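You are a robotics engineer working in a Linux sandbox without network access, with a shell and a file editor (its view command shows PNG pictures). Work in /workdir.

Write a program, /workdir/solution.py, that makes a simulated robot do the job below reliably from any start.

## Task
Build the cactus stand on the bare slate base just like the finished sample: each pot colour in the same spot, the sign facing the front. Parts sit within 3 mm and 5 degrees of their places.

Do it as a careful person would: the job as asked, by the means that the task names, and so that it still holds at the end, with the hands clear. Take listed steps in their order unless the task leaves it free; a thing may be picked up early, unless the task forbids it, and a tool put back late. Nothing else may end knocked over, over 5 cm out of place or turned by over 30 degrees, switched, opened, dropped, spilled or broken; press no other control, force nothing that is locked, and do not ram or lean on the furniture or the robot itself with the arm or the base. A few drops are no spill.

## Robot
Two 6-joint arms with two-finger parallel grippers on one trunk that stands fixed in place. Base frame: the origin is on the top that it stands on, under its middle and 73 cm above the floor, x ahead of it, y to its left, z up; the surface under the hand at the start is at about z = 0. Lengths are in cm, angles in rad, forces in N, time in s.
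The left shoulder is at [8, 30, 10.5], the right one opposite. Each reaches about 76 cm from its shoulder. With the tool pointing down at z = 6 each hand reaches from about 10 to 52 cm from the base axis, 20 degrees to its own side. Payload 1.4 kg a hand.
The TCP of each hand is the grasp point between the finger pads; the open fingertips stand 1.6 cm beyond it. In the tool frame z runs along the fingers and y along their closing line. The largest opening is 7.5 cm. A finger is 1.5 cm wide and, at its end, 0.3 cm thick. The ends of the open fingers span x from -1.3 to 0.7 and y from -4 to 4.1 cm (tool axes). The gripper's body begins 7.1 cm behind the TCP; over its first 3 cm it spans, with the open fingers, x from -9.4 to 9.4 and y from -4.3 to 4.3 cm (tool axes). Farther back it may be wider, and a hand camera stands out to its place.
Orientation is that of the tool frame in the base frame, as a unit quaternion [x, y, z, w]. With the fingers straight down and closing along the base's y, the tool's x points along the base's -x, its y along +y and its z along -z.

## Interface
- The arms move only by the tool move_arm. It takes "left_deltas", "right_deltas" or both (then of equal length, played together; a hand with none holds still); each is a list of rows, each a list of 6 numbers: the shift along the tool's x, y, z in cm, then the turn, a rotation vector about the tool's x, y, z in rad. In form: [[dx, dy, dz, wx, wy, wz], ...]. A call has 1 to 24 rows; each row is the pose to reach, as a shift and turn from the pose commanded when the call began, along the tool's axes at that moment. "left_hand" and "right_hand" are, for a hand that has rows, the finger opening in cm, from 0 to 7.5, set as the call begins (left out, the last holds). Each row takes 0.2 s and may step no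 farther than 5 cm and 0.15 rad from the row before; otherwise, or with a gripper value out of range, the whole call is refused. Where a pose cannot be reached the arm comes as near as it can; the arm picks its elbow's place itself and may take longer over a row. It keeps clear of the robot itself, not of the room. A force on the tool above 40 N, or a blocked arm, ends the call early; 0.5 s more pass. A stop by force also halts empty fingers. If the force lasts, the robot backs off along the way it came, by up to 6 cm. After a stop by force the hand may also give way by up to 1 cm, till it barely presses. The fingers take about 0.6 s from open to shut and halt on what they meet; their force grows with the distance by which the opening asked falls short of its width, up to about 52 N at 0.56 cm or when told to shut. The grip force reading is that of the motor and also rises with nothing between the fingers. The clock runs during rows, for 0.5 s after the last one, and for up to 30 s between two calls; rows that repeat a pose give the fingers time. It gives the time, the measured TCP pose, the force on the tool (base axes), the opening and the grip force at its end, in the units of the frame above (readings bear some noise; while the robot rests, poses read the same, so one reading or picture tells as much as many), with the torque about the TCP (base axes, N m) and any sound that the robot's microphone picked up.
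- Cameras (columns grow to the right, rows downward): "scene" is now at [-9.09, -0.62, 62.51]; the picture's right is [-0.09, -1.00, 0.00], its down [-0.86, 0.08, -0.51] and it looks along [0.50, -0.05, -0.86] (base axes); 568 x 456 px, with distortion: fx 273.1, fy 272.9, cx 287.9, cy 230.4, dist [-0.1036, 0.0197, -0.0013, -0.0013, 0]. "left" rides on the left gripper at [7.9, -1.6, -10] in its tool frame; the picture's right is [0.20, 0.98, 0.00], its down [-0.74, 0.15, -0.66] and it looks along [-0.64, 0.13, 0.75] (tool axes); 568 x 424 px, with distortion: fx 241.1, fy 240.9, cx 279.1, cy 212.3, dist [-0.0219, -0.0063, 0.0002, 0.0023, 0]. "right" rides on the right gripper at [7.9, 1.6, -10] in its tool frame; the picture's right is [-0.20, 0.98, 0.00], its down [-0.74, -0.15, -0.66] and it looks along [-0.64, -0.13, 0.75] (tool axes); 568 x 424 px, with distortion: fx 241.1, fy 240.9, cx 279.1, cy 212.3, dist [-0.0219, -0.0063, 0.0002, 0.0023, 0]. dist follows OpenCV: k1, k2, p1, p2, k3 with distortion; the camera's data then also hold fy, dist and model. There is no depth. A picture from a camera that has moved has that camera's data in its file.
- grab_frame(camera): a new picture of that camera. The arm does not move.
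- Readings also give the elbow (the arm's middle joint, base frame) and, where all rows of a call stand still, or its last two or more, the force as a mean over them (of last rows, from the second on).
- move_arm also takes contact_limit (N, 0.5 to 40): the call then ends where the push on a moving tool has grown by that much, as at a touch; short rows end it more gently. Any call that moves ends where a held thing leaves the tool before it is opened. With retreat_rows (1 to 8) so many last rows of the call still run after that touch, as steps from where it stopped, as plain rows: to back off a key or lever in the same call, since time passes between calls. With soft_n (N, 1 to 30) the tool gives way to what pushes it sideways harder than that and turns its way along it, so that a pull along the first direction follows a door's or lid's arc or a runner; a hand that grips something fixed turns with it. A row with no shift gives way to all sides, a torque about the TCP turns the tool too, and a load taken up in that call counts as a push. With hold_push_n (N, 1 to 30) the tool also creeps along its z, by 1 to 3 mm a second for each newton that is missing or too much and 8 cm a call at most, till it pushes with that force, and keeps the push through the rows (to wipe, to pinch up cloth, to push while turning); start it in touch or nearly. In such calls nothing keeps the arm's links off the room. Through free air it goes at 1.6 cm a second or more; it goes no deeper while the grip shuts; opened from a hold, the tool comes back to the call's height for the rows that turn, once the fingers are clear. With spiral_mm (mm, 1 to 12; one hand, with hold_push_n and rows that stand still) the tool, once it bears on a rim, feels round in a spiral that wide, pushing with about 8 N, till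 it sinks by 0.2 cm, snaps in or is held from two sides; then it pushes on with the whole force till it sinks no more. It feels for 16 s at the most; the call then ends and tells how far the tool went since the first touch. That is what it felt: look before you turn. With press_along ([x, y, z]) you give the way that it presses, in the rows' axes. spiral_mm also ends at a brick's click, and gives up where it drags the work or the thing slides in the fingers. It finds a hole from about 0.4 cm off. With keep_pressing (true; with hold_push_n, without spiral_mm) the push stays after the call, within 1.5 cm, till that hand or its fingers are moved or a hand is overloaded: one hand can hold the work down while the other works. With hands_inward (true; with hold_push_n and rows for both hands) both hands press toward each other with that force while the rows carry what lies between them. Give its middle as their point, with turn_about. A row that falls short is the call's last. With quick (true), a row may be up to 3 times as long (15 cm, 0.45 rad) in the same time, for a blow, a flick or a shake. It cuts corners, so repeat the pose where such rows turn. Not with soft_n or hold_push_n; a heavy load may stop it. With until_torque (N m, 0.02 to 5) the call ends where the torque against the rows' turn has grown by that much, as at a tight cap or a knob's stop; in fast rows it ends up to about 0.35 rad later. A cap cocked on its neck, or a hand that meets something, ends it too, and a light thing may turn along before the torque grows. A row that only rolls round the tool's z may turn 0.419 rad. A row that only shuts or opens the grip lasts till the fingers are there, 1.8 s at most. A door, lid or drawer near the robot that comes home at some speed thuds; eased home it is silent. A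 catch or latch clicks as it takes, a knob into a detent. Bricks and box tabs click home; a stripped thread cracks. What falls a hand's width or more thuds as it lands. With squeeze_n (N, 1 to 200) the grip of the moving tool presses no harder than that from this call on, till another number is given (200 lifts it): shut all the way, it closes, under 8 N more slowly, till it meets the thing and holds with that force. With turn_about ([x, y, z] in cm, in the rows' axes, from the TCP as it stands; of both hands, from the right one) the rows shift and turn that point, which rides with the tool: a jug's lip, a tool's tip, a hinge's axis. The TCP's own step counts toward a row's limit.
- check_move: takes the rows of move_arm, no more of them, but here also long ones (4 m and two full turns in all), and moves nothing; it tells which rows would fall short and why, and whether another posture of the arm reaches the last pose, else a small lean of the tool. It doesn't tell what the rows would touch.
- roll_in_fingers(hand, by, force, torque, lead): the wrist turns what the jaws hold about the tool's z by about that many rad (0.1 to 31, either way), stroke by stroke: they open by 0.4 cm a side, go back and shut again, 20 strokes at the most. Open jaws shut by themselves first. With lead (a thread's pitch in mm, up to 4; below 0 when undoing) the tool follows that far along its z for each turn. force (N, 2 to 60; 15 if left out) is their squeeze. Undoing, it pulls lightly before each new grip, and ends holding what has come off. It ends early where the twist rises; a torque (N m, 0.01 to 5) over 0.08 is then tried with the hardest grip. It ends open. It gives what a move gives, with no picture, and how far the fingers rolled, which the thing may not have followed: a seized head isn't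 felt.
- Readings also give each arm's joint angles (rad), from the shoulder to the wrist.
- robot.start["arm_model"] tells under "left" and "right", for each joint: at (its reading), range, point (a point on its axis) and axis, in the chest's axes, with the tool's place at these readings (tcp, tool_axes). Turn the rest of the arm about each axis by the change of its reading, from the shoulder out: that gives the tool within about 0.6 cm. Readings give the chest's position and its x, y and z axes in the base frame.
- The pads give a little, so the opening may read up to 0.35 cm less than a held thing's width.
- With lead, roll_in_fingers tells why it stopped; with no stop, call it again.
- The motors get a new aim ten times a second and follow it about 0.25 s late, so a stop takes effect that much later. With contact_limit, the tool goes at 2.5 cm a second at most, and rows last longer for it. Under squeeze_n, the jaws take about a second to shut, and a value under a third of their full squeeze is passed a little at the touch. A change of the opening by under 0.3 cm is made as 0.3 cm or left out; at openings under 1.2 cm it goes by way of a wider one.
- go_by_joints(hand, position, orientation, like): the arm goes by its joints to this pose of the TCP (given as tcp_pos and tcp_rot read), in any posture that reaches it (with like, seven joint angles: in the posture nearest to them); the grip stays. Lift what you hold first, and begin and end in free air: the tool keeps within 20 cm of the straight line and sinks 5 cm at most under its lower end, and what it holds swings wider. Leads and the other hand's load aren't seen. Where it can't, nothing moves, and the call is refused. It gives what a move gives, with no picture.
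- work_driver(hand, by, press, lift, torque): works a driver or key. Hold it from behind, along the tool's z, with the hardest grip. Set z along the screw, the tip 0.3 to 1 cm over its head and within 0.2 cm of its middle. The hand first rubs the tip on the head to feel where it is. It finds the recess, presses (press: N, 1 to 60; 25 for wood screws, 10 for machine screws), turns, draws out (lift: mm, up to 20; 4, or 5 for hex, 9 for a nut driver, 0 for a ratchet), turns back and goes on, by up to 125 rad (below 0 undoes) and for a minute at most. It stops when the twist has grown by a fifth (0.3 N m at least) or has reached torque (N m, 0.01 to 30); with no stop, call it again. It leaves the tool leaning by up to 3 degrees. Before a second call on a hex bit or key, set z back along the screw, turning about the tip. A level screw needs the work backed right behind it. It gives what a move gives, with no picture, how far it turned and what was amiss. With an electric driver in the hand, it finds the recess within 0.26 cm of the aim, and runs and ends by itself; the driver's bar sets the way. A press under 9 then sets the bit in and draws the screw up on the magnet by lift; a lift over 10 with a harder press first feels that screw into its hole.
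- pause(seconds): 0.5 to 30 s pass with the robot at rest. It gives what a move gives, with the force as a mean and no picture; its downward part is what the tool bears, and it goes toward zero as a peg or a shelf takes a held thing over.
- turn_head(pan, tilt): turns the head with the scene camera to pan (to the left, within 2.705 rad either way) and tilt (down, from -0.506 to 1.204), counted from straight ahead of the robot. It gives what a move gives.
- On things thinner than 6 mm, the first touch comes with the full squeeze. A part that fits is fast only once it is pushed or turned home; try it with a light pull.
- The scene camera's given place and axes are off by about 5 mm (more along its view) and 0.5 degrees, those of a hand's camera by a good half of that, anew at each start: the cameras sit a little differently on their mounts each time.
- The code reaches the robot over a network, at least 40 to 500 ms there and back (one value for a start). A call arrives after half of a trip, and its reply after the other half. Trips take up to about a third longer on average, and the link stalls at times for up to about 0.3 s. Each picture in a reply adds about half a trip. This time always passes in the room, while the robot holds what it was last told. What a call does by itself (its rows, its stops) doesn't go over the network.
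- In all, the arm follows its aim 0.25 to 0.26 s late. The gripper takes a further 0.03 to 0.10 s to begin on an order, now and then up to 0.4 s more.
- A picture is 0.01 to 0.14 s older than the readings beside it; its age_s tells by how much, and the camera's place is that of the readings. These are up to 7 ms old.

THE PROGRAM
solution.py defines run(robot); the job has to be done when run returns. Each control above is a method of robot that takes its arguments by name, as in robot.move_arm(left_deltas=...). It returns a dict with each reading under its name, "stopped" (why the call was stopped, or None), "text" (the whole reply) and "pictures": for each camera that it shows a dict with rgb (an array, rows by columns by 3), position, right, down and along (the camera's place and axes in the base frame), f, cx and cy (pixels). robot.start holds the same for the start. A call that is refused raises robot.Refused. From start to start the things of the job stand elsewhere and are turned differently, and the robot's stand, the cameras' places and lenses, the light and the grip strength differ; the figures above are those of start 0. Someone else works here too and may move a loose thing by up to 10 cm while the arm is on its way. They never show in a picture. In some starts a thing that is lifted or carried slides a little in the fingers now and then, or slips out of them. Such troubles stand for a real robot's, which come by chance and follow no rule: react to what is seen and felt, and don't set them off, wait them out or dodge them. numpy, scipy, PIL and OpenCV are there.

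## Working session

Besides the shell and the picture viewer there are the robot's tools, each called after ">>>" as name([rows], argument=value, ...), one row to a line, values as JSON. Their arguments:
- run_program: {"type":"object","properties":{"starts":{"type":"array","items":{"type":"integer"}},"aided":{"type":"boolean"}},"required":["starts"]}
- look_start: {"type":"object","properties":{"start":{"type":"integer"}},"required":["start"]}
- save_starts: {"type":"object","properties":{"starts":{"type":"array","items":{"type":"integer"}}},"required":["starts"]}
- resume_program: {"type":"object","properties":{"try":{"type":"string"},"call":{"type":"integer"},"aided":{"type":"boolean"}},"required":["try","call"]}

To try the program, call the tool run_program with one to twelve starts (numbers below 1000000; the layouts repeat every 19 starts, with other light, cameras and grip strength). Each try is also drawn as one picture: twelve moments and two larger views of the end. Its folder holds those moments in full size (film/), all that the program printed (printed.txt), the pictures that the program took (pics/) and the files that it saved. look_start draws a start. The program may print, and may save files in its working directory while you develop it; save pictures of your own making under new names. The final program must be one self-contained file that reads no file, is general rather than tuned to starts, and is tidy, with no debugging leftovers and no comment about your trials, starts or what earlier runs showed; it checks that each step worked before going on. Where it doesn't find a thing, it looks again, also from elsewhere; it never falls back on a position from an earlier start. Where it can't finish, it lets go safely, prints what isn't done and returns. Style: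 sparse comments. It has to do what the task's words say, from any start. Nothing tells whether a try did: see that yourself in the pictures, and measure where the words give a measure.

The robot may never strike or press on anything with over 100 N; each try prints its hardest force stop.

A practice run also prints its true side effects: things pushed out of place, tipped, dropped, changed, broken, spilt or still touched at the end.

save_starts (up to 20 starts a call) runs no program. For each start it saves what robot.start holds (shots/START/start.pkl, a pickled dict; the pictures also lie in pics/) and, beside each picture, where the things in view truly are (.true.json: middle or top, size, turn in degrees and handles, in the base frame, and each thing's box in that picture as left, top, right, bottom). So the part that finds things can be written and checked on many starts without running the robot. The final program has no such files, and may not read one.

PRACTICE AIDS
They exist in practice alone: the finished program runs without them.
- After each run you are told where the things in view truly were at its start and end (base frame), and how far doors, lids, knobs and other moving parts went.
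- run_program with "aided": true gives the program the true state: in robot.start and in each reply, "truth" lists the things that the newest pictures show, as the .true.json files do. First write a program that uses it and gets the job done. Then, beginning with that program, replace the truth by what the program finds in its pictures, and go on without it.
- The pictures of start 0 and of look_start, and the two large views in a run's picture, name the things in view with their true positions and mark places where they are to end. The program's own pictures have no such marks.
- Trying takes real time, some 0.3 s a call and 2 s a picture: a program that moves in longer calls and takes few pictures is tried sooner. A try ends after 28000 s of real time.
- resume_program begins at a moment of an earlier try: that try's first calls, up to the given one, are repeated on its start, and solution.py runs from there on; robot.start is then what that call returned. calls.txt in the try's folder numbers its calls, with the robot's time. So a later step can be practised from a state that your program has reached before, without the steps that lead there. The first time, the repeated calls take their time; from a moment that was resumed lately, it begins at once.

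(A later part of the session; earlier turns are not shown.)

View /workdir/tmp/a.png

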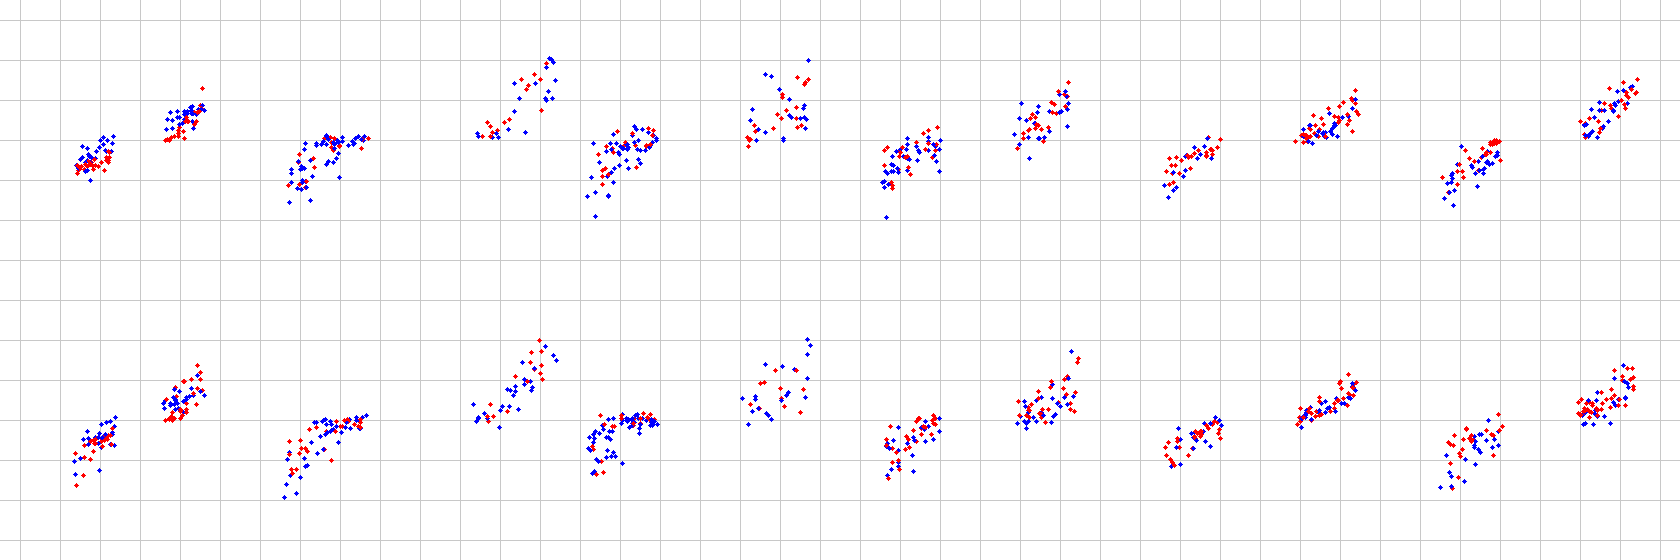

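```bash
cd /workdir; ls; cat src/a_geom.py src/b_shapes.py
```

```text
c1.py
c2.py
c3.py
c4.py
c5.py
crop.py
dev.py
e1.py
e2.py
e3.py
e4.py
g1.py
g2.py
kin.py
mk.py
mont.py
ov.py
pics
runs
shots
solution.py
src
start0
tmp
xlib.py
import itertools

import cv2
import numpy as np
from scipy import ndimage
from scipy.optimize import linear_sum_assignment
from scipy.spatial import ConvexHull
from scipy.spatial.transform import Rotation

EX, EY, EZ = np.eye(3)
DEG = np.pi / 180


# ---------------------------------------------------------------- geometry

def unit(v):
    v = np.asarray(v, float)
    return v / (np.linalg.norm(v, axis=-1, keepdims=True) + 1e-12)


def rot(w):
    return Rotation.from_rotvec(w).as_matrix()


def rotvec(R):
    return Rotation.from_matrix(R).as_rotvec()


def pose(p=(0, 0, 0), R=None):
    T = np.eye(4)
    T[:3, 3] = p
    if R is not None:
        T[:3, :3] = R
    return T


def flat_pose(x, y, yaw, z=0.0):
    return pose((x, y, z), rot(EZ * yaw))


def inv(T):
    return pose(-T[:3, :3].T @ T[:3, 3], T[:3, :3].T)


def apply(T, P):
    return np.asarray(P, float) @ T[:3, :3].T + T[:3, 3]


def nudge(T, d):
    """T shifted and turned along its own axes."""
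    return T @ pose(d[:3], rot(d[3:]))


def gap(A, B):
    """The nudge that takes A to B."""
    D = inv(A) @ B
    return np.r_[D[:3, 3], rotvec(D[:3, :3])]


def shifted(T, d):
    return pose(T[:3, 3] + d, T[:3, :3])


def yaw_of(T):
    return np.arctan2(T[1, 0], T[0, 0])


def tilt_of(T):
    return np.arccos(np.clip(T[2, 2], -1, 1))


def wrap(a):
    return (a + np.pi) % (2 * np.pi) - np.pi


def tool_axes(yaw, lean=0.0):
    """Fingers down, heading along yaw, their tips swung ahead by lean."""
    return rot(EZ * yaw) @ rot(-EY * lean) @ np.diag([-1.0, 1.0, -1.0])


def spread(shift, turn):
    """Information matrix of a pose that is known to so many cm and degrees."""
    s = np.r_[np.ones(3) * shift, np.ones(3) * turn * DEG]
    return np.diag(1 / s ** 2)


# ---------------------------------------------------------------- the kit and the gripper

SOLID, CREASE, DARK, WARM, PLAIN, RIM, LIMB = range(7)


class Shape:
    """Edges to look for, and convex solids that hide what lies behind them."""

    def __init__(self, colour, step=0.2, halo=0.0):
        self.colour, self.step, self.halo = np.array(colour, float), step, halo
        self.lines, self.solids = [], []

    def line(self, a, b, n1, n2, kind=SOLID, trim=0.08):
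        self.lines.append((np.array(a, float), np.array(b, float), unit(n1), unit(n2), kind, trim))

    def box(self, x, y, z):
        self.solids.append(np.array(list(itertools.product(x, y, z)), float))

    def loop(self, corners, normal, kind, inward=False, trim=0.08):
        """The border of a face whose corners run anticlockwise about its normal."""
        for a, b in zip(corners, np.roll(corners, -1, 0)):
            self.line(a, b, normal, np.cross(b - a, normal) * (-1 if inward else 1), kind, trim)

    def prism(self, corners, depth):
        """The edges of a face swept along depth; its corners run anticlockwise about depth."""
        corners, depth = np.array(corners, float), np.array(depth, float)
        self.loop(corners + depth, unit(depth), SOLID)
        self.loop(corners[::-1], -unit(depth), SOLID)
        for a, b, c in zip(np.roll(corners, 1, 0), corners, np.roll(corners, -1, 0)):
            if np.cross(b - a, c - b) @ depth > 0:
                self.line(b, b + depth, np.cross(b - a, depth), np.cross(c - b, depth))

    def finish(self):
        rows = []
        for k, (a, b, n1, n2, kind, trim) in enumerate(self.lines):
            length = np.linalg.norm(b - a)
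            count = max(1, int(round((length - 2 * trim) / self.step)))
            for t in (trim + (np.arange(count) + 0.5) / count * (length - 2 * trim)) / length:
                rows.append(np.r_[a + t * (b - a), (b - a) / length, n1, n2, kind, k, t])
        self.rows = np.array(rows).reshape(-1, 15)
        faces = [np.unique(ConvexHull(s).equations.round(5), axis=0) for s in self.solids]
        most = max([len(f) for f in faces], default=0)
        self.planes = np.array([np.vstack([f] + [f[:1]] * (most - len(f))) for f in faces])
        self.corners = np.vstack(self.solids) if self.solids else np.zeros((1, 3))
        self.centre = (self.corners.min(0) + self.corners.max(0)) / 2
        self.radius = np.linalg.norm(self.corners - self.centre, axis=1).max()
        return self

    def points(self, eye):
        r = self.rows
        return r[:, :3], r[:, 3:6], r[:, 6:9], r[:, 9:12], r[:, 12].astype(int), r[:, 13:]


def rectangle(x, y, z):
    return np.array([(x[0], y[0], z), (x[1], y[0], z), (x[1], y[1], z), (x[0], y[1], z)], float)


def circle(x, y, z, r, n=20):
    a = np.arange(n) * 2 * np.pi / n
    return np.c_[x + r * np.cos(a), y + r * np.sin(a), np.full(n, z)]


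def gripper_shape(side, opening):
    """The fingers at this opening and the body behind them, in the tool's frame."""
    S = Shape((1, 1, 1), halo=0.06)
    for s in (1, -1):
        def at(x, y, z):
            return np.array([x, s * (opening / 2 + y), z])

        def pad(x, z):
            return at(x, 0.047 * (1.6 - z) - 0.02, z)

        near = [pad(0.55, 1.6), pad(0.52, -5)]
        far = [pad(-0.54, 1.6), pad(-2.2, 0), pad(-4.74, -3)]
        back = [at(0.55, 0.27, 1.6), at(0.55, 0.75, -1.08), at(0.52, 2.41, -5)]
        face = (0, -s, -0.047)
        S.line(*near, face, EX, LIMB, 0.15)
        S.line(near[0], far[0], face, EZ, LIMB, 0.15)
        S.line(near[0], back[0], EX, EZ, LIMB, 0.05)
        for a, b in zip(far, far[1:]):
            S.line(a, b, face, np.cross(b - a, EY) * np.sign(np.cross(b - a, EY)[2]), LIMB, 0.15)
        for a, b in zip(back, back[1:]):
            S.line(a, b, EX, np.cross(b - a, EX) * np.sign(s * np.cross(b - a, EX)[1]), LIMB, 0.15)
        waist = [pad(0.55, -1.08), pad(-3.15, -1.08), back[1], at(-3.15, 0.75, -1.08)]
        S.solids.append(np.array([near[0], far[0], far[1], back[0], at(-0.54, 0.27, 1.6)] + waist))
        S.solids.append(np.array(waist + [far[2], back[2], at(-6.5, 2.41, -5), pad(-6.5, -5), pad(0.55, -6.3),
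                                          at(0.55, 2.5, -6.3), pad(-8, -6.8), at(-8, 2.5, -6.8)]))
    S.box((-9, 1.2), (-4.6, 4.6), (-12, -7.25))
    S.box((-9, 1.1), sorted(side * (np.array([3.6, -2.5]) - opening / 2)), (-7.6, -6.45))
    S.box((-9, -0.8), sorted(side * (np.array([0.0, 2.6]) + opening / 2)), (-7.8, -6.0))
    return S.finish()


WOOD = (178, 152, 104)
BASE_TOP, SLOT_Y, SLOT_X = 1.6, 5.8, 0.6


def base_shape():
    S = Shape((135, 142, 152), 0.25)
    S.prism(rectangle((-6.3, 6.3), (-7.5, 7.5), 0), BASE_TOP * EZ)
    S.lines = [line for line in S.lines if max(line[0][2], line[1][2]) > 1]
    S.box((-6.3, 6.3), (-7.5, 7.5), (0, BASE_TOP))
    for y in (SLOT_Y, -SLOT_Y):
        S.loop(rectangle((SLOT_X - 3.51, SLOT_X + 3.51), (y - 0.21, y + 0.21), BASE_TOP), EZ, DARK, True)
    S.loop(rectangle((-6.07, -5.27), (-3.5, 3.5), BASE_TOP), EZ, WARM, True)
    return S.finish()
```

```bash
cd /workdir; cat src/c_vision.py; cat dev.py
```

```text
# ---------------------------------------------------------------- fitting shapes to pictures

class View:
    def __init__(self, pic):
        self.rgb = np.ascontiguousarray(pic["rgb"][..., :3]).astype(np.float32)
        self.h, self.w = self.rgb.shape[:2]
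        self.f = np.array([pic["f"], pic.get("fy", pic["f"])], float)
        self.c = np.array([pic["cx"], pic["cy"]], float)
        self.dist = np.array(pic.get("dist", np.zeros(5)), float)
        axes = np.array([pic["right"], pic["down"], pic["along"]], float).T
        self.told = pose(pic["position"], Rotation.from_matrix(axes).as_matrix())
        self.T = self.told.copy()

    def pixels(self, Q):
        """Pixels of points in the camera's frame; far off the picture if they are behind it."""
        z = np.maximum(Q[..., 2], 1e-3)
        x, y = Q[..., 0] / z, Q[..., 1] / z
        k1, k2, p1, p2, k3 = self.dist
        r = np.minimum(x * x + y * y, 3.0)
        g = 1 + r * (k1 + r * (k2 + r * k3))
        u = x * g + 2 * p1 * x * y + p2 * (r + 2 * x * x)
        v = y * g + 2 * p2 * x * y + p1 * (r + 2 * y * y)
        uv = np.stack([u, v], -1) * self.f + self.c
        return np.where((Q[..., 2:] > 0.5) & (r[..., None] < 3.0), uv, -1e4)

    def project(self, P):
        return self.pixels(apply(inv(self.T), P))

    def rays(self, uv):
        K = np.array([[self.f[0], 0, self.c[0]], [0, self.f[1], self.c[1]], [0, 0, 1]])
        n = cv2.undistortPoints(np.asarray(uv, float).reshape(-1, 1, 2), K, self.dist)[:, 0]
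        return unit(np.c_[n, np.ones(len(n))]) @ self.T[:3, :3].T

    def on_level(self, uv, z):
        d = self.rays(uv)
        return self.T[:3, 3] + d * ((z - self.T[2, 3]) / d[:, 2])[:, None]

    def inside(self, uv, edge=3):
        return (uv[..., 0] > edge) & (uv[..., 0] < self.w - 1 - edge) & \
               (uv[..., 1] > edge) & (uv[..., 1] < self.h - 1 - edge)

    def sample(self, uv, image=None):
        image = self.rgb if image is None else image
        m = np.asarray(uv, np.float32).reshape(-1, 2)
        n = len(m)
        m = np.pad(m, ((0, -n % 512 or 512), (0, 0))).reshape(-1, 512, 2)
        out = cv2.remap(image, m, None, cv2.INTER_LINEAR, borderMode=cv2.BORDER_REPLICATE)
        return out.reshape((-1,) + image.shape[2:])[:n].reshape(np.shape(uv)[:-1] + image.shape[2:])


class Body:
    """A shape at a pose in the room, or in the camera's frame if it rides with the hand."""

    def __init__(self, shape, T, info=None, rides=False, name=""):
        self.shape, self.T, self.info, self.rides, self.name = shape, T, info, rides, name
        self.seen = self.shown = 0

    def in_camera(self, view):
        return self.T if self.rides else inv(view.T) @ self.T

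    def in_room(self, view):
        return view.T @ self.T if self.rides else self.T


def hidden(view, Q, bodies, own=None, margin=0.1):
    """Which of the points Q (camera's frame) lie behind one of the bodies."""
    out = np.zeros(len(Q), bool)
    for b in bodies:
        if not len(b.shape.planes) or not len(Q):
            continue
        M = inv(b.in_camera(view))
        grow = -0.02 if b is own else margin + b.shape.halo
        d = apply(M, Q) - M[:3, 3]
        length = np.linalg.norm(d, axis=1)
        to = b.shape.centre - M[:3, 3]
        near = np.linalg.norm(np.cross(d, to), axis=1) < (b.shape.radius + 2 * abs(grow)) * length
        idx = np.flatnonzero(near & ~out)
        if not len(idx):
            continue
        N, off = b.shape.planes[..., :3], b.shape.planes[..., 3]
        start = N @ M[:3, 3] + off - grow
        slope = np.einsum("spk,nk->nsp", N, d[idx])
        slope = np.where(np.abs(slope) < 1e-9, 1e-9, slope)
        t = -start / slope
        enter = np.where(slope < 0, t, 0).max(2)
        leave = np.where(slope > 0, t, 9).min(2)
        stop = 1 - (0.03 if b is own else 2.5 * grow) / length[idx]
        out[idx] = ((enter < leave) & (enter < stop[:, None])).any(1)
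    return out


def outline(view, body, bodies, margin=0.1):
    """The body's edge points that the view shows: places, tangents, outward ways and kinds."""
    C = body.in_camera(view)
    eye = inv(C)[:3, 3]
    P, D, N1, N2, kind, ids = body.shape.points(eye)
    look = unit(eye - P)
    f1, f2 = (N1 * look).sum(1), (N2 * look).sum(1)
    front, both = np.maximum(f1, f2) > 0.04, np.minimum(f1, f2) > 0.03
    keep = np.select([kind == SOLID, kind == LIMB], [front, front & (np.minimum(f1, f2) < -0.02)], f1 > 0.15)
    first = ((f1 >= f2) | ((kind != SOLID) & (kind != LIMB)))[:, None]
    face, out = np.where(first, N1, N2), np.where(first, N2, N1)
    out = unit(out - (out * face).sum(1)[:, None] * face)
    kind = np.where((kind == SOLID) & both, CREASE, np.where(kind == RIM, SOLID, kind))
    depth = np.linalg.norm(eye - P, axis=1)
    Q = apply(C, P)
    uv = view.pixels(Q)
    along = (view.pixels(Q + 0.01 * D @ C[:3, :3].T) - uv) / 0.01
    keep &= view.inside(uv) & (np.linalg.norm(along, axis=1) > 0.25 * view.f[0] / depth)
    idx = np.flatnonzero(keep)
    idx = idx[~hidden(view, Q[idx], bodies, body, margin)]
    P, Q, uv, along = P[idx], Q[idx], uv[idx], along[idx]
    size = np.linalg.norm(along, axis=1) * body.shape.step
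    t = unit(along)
    n = np.c_[t[:, 1], -t[:, 0]]
    away = view.pixels(Q + 0.01 * out[idx] @ C[:3, :3].T) - uv
    n *= np.where((away * n).sum(1) < 0, -1, 1)[:, None]
    return dict(P=P, uv=uv, t=t, n=n, kind=kind[idx], size=size, ids=ids[idx])


def own_colour(view, body, e):
    """The body's colour as this camera shows it, as a unit vector."""
    m = unit(body.shape.colour)
    k = e["kind"] <= DARK
    c = view.sample(e["uv"][k] - 2.5 * e["n"][k])
    c = unit(c[c.sum(1) > 90])
    for width in (0.13, 0.08, 0.06):
        near = c[np.linalg.norm(c - m, axis=1) < width]
        if len(near) >= 8:
            m = unit(np.median(near, 0))
    return m


def edge_strength(view, body, e, reach):
    """How much each place across each edge point looks like that edge."""
    s = np.arange(-reach - 3, reach + 3.01, 0.5)
    uv = e["uv"][:, None] + s[None, :, None] * e["n"][:, None]
    side = e["t"][:, None] * np.clip(e["size"] / 3, 0.5, 1.5)[:, None, None]
    I = (view.sample(uv) + view.sample(uv + side) + view.sample(uv - side)) / 3
    G = ndimage.gaussian_filter1d(I, 1.6, axis=1, order=1) * 2
    I = ndimage.gaussian_filter1d(I, 1.6, axis=1)
    m = own_colour(view, body, e)
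    off = I - (I @ m)[..., None] * m
    angle = np.linalg.norm(off, axis=2) / (np.linalg.norm(I, axis=2) + 15)
    inner, outer = np.roll(angle, 4, 1), np.roll(angle, -4, 1)
    mine = 1 / (1 + (inner / 0.09) ** 4)
    rise = (G * unit(np.roll(off, -5, 1) - np.roll(off, 5, 1))).sum(2)
    bright = G @ m
    kind = e["kind"][:, None]
    S = np.select(
        [kind == SOLID, kind == CREASE, kind == DARK, kind == WARM],
        [2.5 * rise * mine * np.clip((outer - inner) / 0.04, 0, 1),
         0.5 * np.abs(bright) * mine / (1 + (outer / 0.12) ** 4),
         -bright * mine,
         1.5 * (G @ np.array([0.7, 0.0, -0.7]))],
        np.linalg.norm(G, axis=2))
    S = np.where(view.inside(uv, 1), np.maximum(S, 0), 0)
    return s[6:-6], S[:, 6:-6]


def edge_offsets(s, S, width):
    peak = (S[:, 1:-1] >= S[:, :-2]) & (S[:, 1:-1] > S[:, 2:])
    score = np.where(peak, np.minimum(S[:, 1:-1], 25 + 0.2 * S[:, 1:-1]), 0) * np.exp(-0.5 * (s[1:-1] / width) ** 2)
    k = score.argmax(1) + 1
    i = np.arange(len(S))
    a, b, c = S[i, k - 1], S[i, k], S[i, k + 1]
    frac = 0.5 * (a - c) / np.minimum(a - 2 * b + c, -1e-6)
    return s[k] + 0.5 * np.clip(frac, -0.5, 0.5), np.where(score.max(1) > 0, b, 0)


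def edge_slopes(view, body, e):
    """Pixels that each edge point moves outward per nudge of the body and of the camera."""
    C = body.in_camera(view)
    Q = apply(C, e["P"])
    g = np.stack([((view.pixels(Q + 0.001 * a) - e["uv"]) * e["n"]).sum(1) for a in np.eye(3)], 1) / 0.001
    gb = g @ C[:3, :3]
    return np.c_[gb, np.cross(e["P"], gb)], -np.c_[g, np.cross(Q, g)]


def fit(view, bodies, others=(), cam_info=None, reaches=(8, 5, 3, 2, 2)):
    """Moves the camera (if cam_info is given) and the bodies that have an info onto the picture's edges."""
    everything = list(bodies) + list(others)
    free = [b for b in bodies if b.info is not None]
    n = 6 * len(free) + 6
    means = [view.T.copy()] + [b.T.copy() for b in free]
    prior = np.zeros((n, n))
    for k, info in enumerate([np.eye(6) * 1e12 if cam_info is None else cam_info] + [b.info for b in free]):
        prior[6 * k:6 * k + 6, 6 * k:6 * k + 6] = info
    H = prior
    for reach in reaches:
        rows, offs, weights, owners = [], [], [], []
        for b in bodies:
            e = outline(view, b, everything, 0.06 + 0.02 * reach)
            b.shown, b.seen, b.edges = len(e["P"]), 0, e
            if not b.shown:
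                continue
            d, strength = edge_offsets(*edge_strength(view, b, e, reach), 0.6 * reach + 0.3)
            Jb, Jc = edge_slopes(view, b, e)
            J = np.zeros((len(d), n))
            if not b.rides:
                J[:, :6] = Jc
            if b in free:
                k = 6 + 6 * free.index(b)
                J[:, k:k + 6] = Jb
            w = np.where(strength > 2.5, strength ** 2 / (strength ** 2 + 64), 0) * np.minimum(e["size"] / 3, 1.5)
            e["d"], e["w"] = d, w * np.where(e["kind"] == CREASE, 0.5, 1)
            rows.append(J), offs.append(d), weights.append(e["w"]), owners.append(b)
        if not rows:
            break
        J, d, w = np.vstack(rows), np.concatenate(offs), np.concatenate(weights)
        back = np.concatenate([gap(T, M) for T, M in zip([view.T] + [b.T for b in free], means)])
        x = np.zeros(n)
        for scale in np.array([1, 0.7, 0.5, 0.35, 0.3, 0.25, 0.25]) * reach:
            W = w / (1 + ((d - J @ x) / scale) ** 2) ** 2 / (0.3 * reach) ** 2
            H = prior + J.T @ (J * W[:, None])
            x = np.linalg.solve(H, J.T @ (W * d) + prior @ back)
        view.T = nudge(view.T, x[:6])
        for k, b in enumerate(free):
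            b.T = nudge(b.T, x[6 * k + 6:6 * k + 12])
        for b, Jb in zip(owners, rows):
            e = b.edges
            e["d"] = e["d"] - Jb @ x
            e["good"] = (np.abs(e["d"]) < 0.9) & (e["w"] > 0)
            b.seen = int(e["good"].sum())
    cov = np.linalg.inv(H)
    view.cov = cov[:6, :6]
    for k, b in enumerate(free):
        b.cov = cov[6 * k + 6:6 * k + 12, 6 * k + 6:6 * k + 12]


def seek(view, bodies, others, info, move_camera, reach=24, rounds=2):
    """Coarse search for the camera's pose, or the first body's, within what info allows."""
    rng = np.random.default_rng(0)
    everything = list(bodies) + list(others)
    start = (view.T if move_camera else bodies[0].T).copy()
    for _ in range(rounds):
        Js, Ss = [], []
        for b in bodies:
            e = outline(view, b, everything, 0.25)
            if len(e["P"]):
                s, S = edge_strength(view, b, e, reach)
                Js.append(edge_slopes(view, b, e)[1 if move_camera else 0])
                Ss.append(S / (S + 10) * np.minimum(e["size"] / 3, 1.5)[:, None])
        if not Js:
            return
        J, S = np.vstack(Js), np.vstack(Ss)
        pick = rng.permutation(len(J))[:300]
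        J, S = J[pick], S[pick]
        back = gap(view.T if move_camera else bodies[0].T, start)
        mean, cov = np.zeros(6), np.linalg.inv(info)
        for blur in np.geomspace(reach / 5, 0.8, 7):
            B = np.pad(ndimage.gaussian_filter1d(S, 2 * blur, axis=1) * (1 + blur / 1.5), ((0, 0), (1, 1)))
            X = rng.multivariate_normal(mean, cov, 1200, method="cholesky")
            k = np.clip(np.round((X @ J.T + reach) * 2).astype(int) + 1, 0, B.shape[1] - 1)
            score = B[np.arange(len(J)), k].sum(1) - 0.5 * np.einsum("ni,ij,nj->n", X - back, info, X - back)
            best = X[np.argsort(-score)[:30]]
            mean = best[:10].mean(0)
            cov = 1.5 * np.cov(best.T) + 0.05 * cov
        if move_camera:
            view.T = nudge(view.T, mean)
        else:
            bodies[0].T = nudge(bodies[0].T, mean)
        reach = max(8, reach // 2)
import pickle,glob,sys,os,time
for f in sorted(glob.glob('/workdir/src/[a-z]_*.py')): exec(compile(open(f).read(),f,'exec'))
np.set_printoptions(precision=3,suppress=True,linewidth=200)
def draw(view,bodies,others=(),sc=3,box=None,rot180=True,dots=True,gamma=0.8):
    im=cv2.resize((255*(view.rgb/255)**gamma).astype(np.uint8),None,fx=sc,fy=sc,interpolation=cv2.INTER_CUBIC)
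    allb=list(bodies)+list(others); pts=[]
    for b in bodies:
        e=outline(view,b,allb)
        if not len(e['P']): continue
        d,st=edge_offsets(*edge_strength(view,b,e,2),1.5); pts.append(e['uv'])
        for uv,dd,s in zip(e['uv'],d,st):
            c=(0,255,0) if (abs(dd)<0.9 and s>2.5) else (255,0,0)
            if dots: cv2.circle(im,tuple(np.round(((uv+.5)*sc-.5)*8).astype(int)),8,c,-1,cv2.LINE_AA,3)
    if box=='auto' and pts:
        p=np.vstack(pts); lo=np.maximum(p.min(0)-12,0); hi=p.max(0)+12; im=im[int(lo[1]*sc):int(hi[1]*sc),int(lo[0]*sc):int(hi[0]*sc)]
    if rot180: im=im[::-1,::-1]
    if box is not None and box!='auto': im=im[int(box[1]*sc):int(box[3]*sc),int(box[0]*sc):int(box[2]*sc)]
    return np.ascontiguousarray(im)
def save(ims,cols=2,f='/workdir/tmp/a.png'):
    ims=list(ims); H=max(i.shape[0] for i in ims);W=max(i.shape[1] for i in ims)
    ims=[np.pad(i,((0,H-i.shape[0]),(0,W-i.shape[1]),(0,0))) for i in ims]
    while len(ims)%cols: ims.append(ims[0]*0)
    cv2.imwrite(f,np.vstack([np.hstack(ims[i:i+cols]) for i in range(0,len(ims),cols)])[...,::-1].astype(np.uint8))
def rectify(v,T,w,h,s,ex=(0,-1,0),ey=(-1,0,0)):
    u,vv=np.meshgrid((np.arange(int(w*s))+.5)/s-w/2,(np.arange(int(h*s))+.5)/s-h/2)
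    P=apply(T,u[...,None]*np.array(ex)+vv[...,None]*np.array(ey)); m=v.project(P).astype(np.float32)
    return np.clip(cv2.remap(v.rgb,m,None,cv2.INTER_CUBIC),0,255).astype(np.uint8)
from scipy.optimize import least_squares
def refit(build,par,obs,names=None,iters=3,reach=3,fixed=(),prior=None,verbose=True):
    """build(par,item)->shape ; obs: list of dict(view,body,others,key(pose group),dof mask,item)"""
    keys=[k for k in par if k not in fixed]
    groups=list(dict.fromkeys(o['key'] for o in obs)); mask={o['key']:np.array(o.get('dof',[1]*6),bool) for o in obs}
    for it in range(iters):
        data=[]
        for o in obs:
            b=o['body']; b.shape=build(par,o.get('item')); v=o['view']
            e=outline(v,b,[b]+list(o.get('others',())))
            if not len(e['P']): continue
            d,st=edge_offsets(*edge_strength(v,b,e,reach),0.6*reach+.3); ok=st>3
            w=(st**2/(st**2+64)*np.minimum(e['size']/3,1.5)*np.where(e['kind']==CREASE,.5,1))**.5
            data.append((o,e['ids'][ok],(e['uv']+d[:,None]*e['n'])[ok],e['n'][ok],w[ok],b.in_camera(v)))
        def res(x):
            p=dict(par); p.update(zip(keys,x)); cache={}; out=[]
            for o,ids,tg,n,w,C in data:
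                k=o.get('item')
                if k not in cache:
                    sh=build(p,k,False); cache[k]=np.array([l[0] for l in sh.lines]),np.array([l[1] for l in sh.lines])
                A,B=cache[k]; i=ids[:,0].astype(int); P=A[i]+ids[:,1:]*(B[i]-A[i])
                g=len(keys)+6*groups.index(o['key'])
                out.append(((o['view'].pixels(apply(nudge(C,x[g:g+6]*mask[o['key']]),P))-tg)*n).sum(1)*w)
            out.append((x[:len(keys)]-[par[k] for k in keys])*3); out.append(x[len(keys):]*0.1)
            return np.concatenate(out)
        x0=np.r_[[par[k] for k in keys],np.zeros(6*len(groups))]
        r=least_squares(res,x0,loss='cauchy',f_scale=0.5,max_nfev=12)
        par.update(zip(keys,r.x)); done=set()
        for o in obs:
            g=len(keys)+6*groups.index(o['key'])
            if id(o['body']) not in done: o['body'].T=nudge(o['body'].T,r.x[g:g+6]*mask[o['key']]); done.add(id(o['body']))
            o['body'].shape=build(par,o.get('item'))
    sd=np.sqrt(np.diag(np.linalg.inv(r.jac.T@r.jac)))*0.5
    if verbose: print('n',len(r.fun),'mad',np.median(np.abs(r.fun)).round(3),' '.join(f'{k}={par[k]:.3f}({s:.3f})' for k,s in zip(keys,sd)))
    return par
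def tcp_of(r,h): return pose(r[h+'_tcp_pos'],Rotation.from_quat(r[h+'_tcp_rot']).as_matrix())
def mount(h):
    s=1 if h=='right' else -1
    return pose([7.9,1.64*s,-10.05],Rotation.from_matrix(np.array([[-.203*s,.979,0],[-.7395,-.153*s,-.656],[-.642,-.133*s,.755]]).T).as_matrix())
```

```bash
cd /workdir; cat xlib.py; cat e4.py; cat kin.py; cat mk.py; ls runs runs/009_start5 | head -50
```

```text
import numpy as np, pickle
from scipy.spatial.transform import Rotation as Rot
#KIN
def rv(R): return Rot.from_matrix(R).as_rotvec()
class Arm:
    def __init__(s,robot,h,log):
        s.robot,s.h,s.log=robot,h,log; s.kin=Kin(robot.start,h); s.r=robot.start; s.cmd=s.read(); 
        p=robot.start['pictures'][h]
        s.X=np.linalg.inv(s.read())@TT(p['position'],Rot.from_matrix(np.array([p['right'],p['down'],p['along']]).T).as_matrix())
    def read(s): return TT(s.r[s.h+'_tcp_pos'],Rot.from_quat(s.r[s.h+'_tcp_rot']).as_matrix())
    def q(s): return np.array(s.r[s.h+'_joint angles'])[[0,1,3,4,5,6]]
    def move(s,T,v=3,w=0.12,hold=1,**kw):
        a=s.cmd; d=T[:3,3]-a[:3,3]; r=rv(a[:3,:3].T@T[:3,:3])
        n=int(max(1,np.ceil(np.linalg.norm(d)/v),np.ceil(np.linalg.norm(r)/w)))
        P=[TT(a[:3,3]+d*i/n,a[:3,:3]@Rot.from_rotvec(r*i/n).as_matrix()) for i in range(1,n+1)]+[T]*hold
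        for i in range(0,len(P),24):
            I=np.linalg.inv(s.cmd); rows=[np.r_[(I@p)[:3,3],rv((I@p)[:3,:3])].tolist() for p in P[i:i+24]]
            s.r=s.robot.move_arm(**{s.h+'_deltas':rows},**kw); s.cmd=P[i:i+24][-1]
            if s.r['stopped']: print('STOP',s.r['stopped']); break
        return s.r
    def pic(s,tag=''):
        g=s.robot.grab_frame(camera=s.h); r={k:v for k,v in s.r.items() if k not in('text','truth')}
        s.log.append(dict(h=s.h,r=r,pic=g['pictures'][s.h],cmd=s.cmd.copy(),tag=tag,truth=g.get('truth')))
    def viewpose(s,tgt,dist,yaw,pitch,ang=20):
        R=R_of(yaw,pitch); C=R@s.X[:3,:3]
        d=C@np.array([0,-np.sin(np.radians(ang)),np.cos(np.radians(ang))])
        return TT(np.array(tgt)-d*dist-R@s.X[:3,3],R)
def run(robot):
    log=[]; rec=[]; rng=np.random.default_rng(0)
    for h,s in (('right',1),('left',-1)):
        A=Arm(robot,h,log); T=TT([30,-8*s,9],R_of(0,20))
        A.r=robot.go_by_joints(hand=h,position=T[:3,3].tolist(),orientation=Rot.from_matrix(T[:3,:3]).as_quat().tolist()); A.cmd=T
        A.move(T); q0,_=A.kin.ik(T,A.q())
        def step(q,tag,**kw):
            A.move(A.kin.fk(q),hold=0,**kw); rec.append((h,tag,q.copy(),{k:v for k,v in A.r.items() if k not in('text','truth')}))
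        step(q0,'s')
        for i in range(110):
            q=A.q(); sg=np.where(rng.random(6)<0.5+np.clip((q0-q)*15,-.45,.45),1,-1)
            step(q+sg*rng.uniform(.4,1,6)*np.array([.016,.034,.028,.024,.024,.024]),'r')
        for lean in (20,0,35):
            T=TT([30,-8*s if s>0 else -8,6],R_of(0,lean)); A.move(T,**{h+'_hand':0})
            for z in np.arange(4.4,1.3,-.25):
                T[2,3]=z; step(A.kin.ik(T,A.q())[0],'p%d'%lean)
                if A.r['stopped']: break
            T=T.copy(); T[2,3]=7; A.move(T)
        A.move(TT([26,-33*s,15],R_of(0,10)))
    pickle.dump((rec,{k:robot.start[k] for k in('arm_model','chest position')}),open('log.pkl','wb'))
import numpy as np, pickle
from scipy.spatial.transform import Rotation as Rot
class Kin:
    def __init__(s,start,hand):
        m=start['arm_model'][hand]; keep=[0,1,3,4,5,6]
        c=np.array(start['chest position'])
        s.q0=np.array(m['at'])[keep]; s.lim=np.array(m['range'])[keep]
        s.pt=np.array(m['point'])[keep]+c; a=np.array(m['axis'])[keep]; s.ax=a/np.linalg.norm(a,axis=1)[:,None]
        s.T0=np.eye(4); s.T0[:3,:3]=Rot.from_matrix(np.array(m['tool_axes']).T).as_matrix(); s.T0[:3,3]=np.array(m['tcp'])+c
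    def fk(s,q,jac=False):
        T=np.eye(4); A=[];P=[]
        Rs=Rot.from_rotvec(s.ax*(np.asarray(q)-s.q0)[:,None]).as_matrix()
        for i in range(6):
            A.append(T[:3,:3]@s.ax[i]); P.append(T[:3,:3]@s.pt[i]+T[:3,3])
            E=np.eye(4); E[:3,:3]=Rs[i]; E[:3,3]=s.pt[i]-Rs[i]@s.pt[i]; T=T@E
        T=T@s.T0
        if not jac: return T
        A=np.array(A);P=np.array(P)
        return T,np.vstack([np.cross(A,T[:3,3]-P).T,A.T])
    def ik(s,T,q=None):
        q=s.q0.copy() if q is None else np.array(q,float)
        W=np.array([1,1,1,20,20,20.])
        for i in range(60):
            F,J=s.fk(q,True)
            e=np.r_[T[:3,3]-F[:3,3],Rot.from_matrix(T[:3,:3]@F[:3,:3].T).as_rotvec()]*W
            if np.linalg.norm(e)<1e-3: break
            J=J*W[:,None]
            d=np.linalg.solve(J.T@J+np.eye(6)*0.5,J.T@e); q=q+d*min(1,0.4/np.abs(d).max())
        margin=min((q-s.lim[:,0]).min(),(s.lim[:,1]-q).min())
        return q,(margin if np.linalg.norm(e)<0.01 else -9)
def R_of(yaw=0,pitch=0,roll=0):
    R0=np.diag([-1.,1,-1])
    return Rot.from_euler('z',yaw,degrees=True).as_matrix()@Rot.from_euler('y',-pitch,degrees=True).as_matrix()@Rot.from_euler('x',roll,degrees=True).as_matrix()@R0
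def TT(p,R):
    T=np.eye(4);T[:3,:3]=R;T[:3,3]=p;return T
import sys
k=open('kin.py').read(); l=open('xlib.py').read().replace('#KIN',k)
open('solution.py','w').write(l+'\n'+open(sys.argv[1]).read())
runs:
002_start1
003_start0
004_start0
005_start0
006_start0
007_start0
008_start0
008_start5
008_start8
009_start5

runs/009_start5:
calls.txt
film
film.png
log.pkl
pics
printed.txt
solution.py
```

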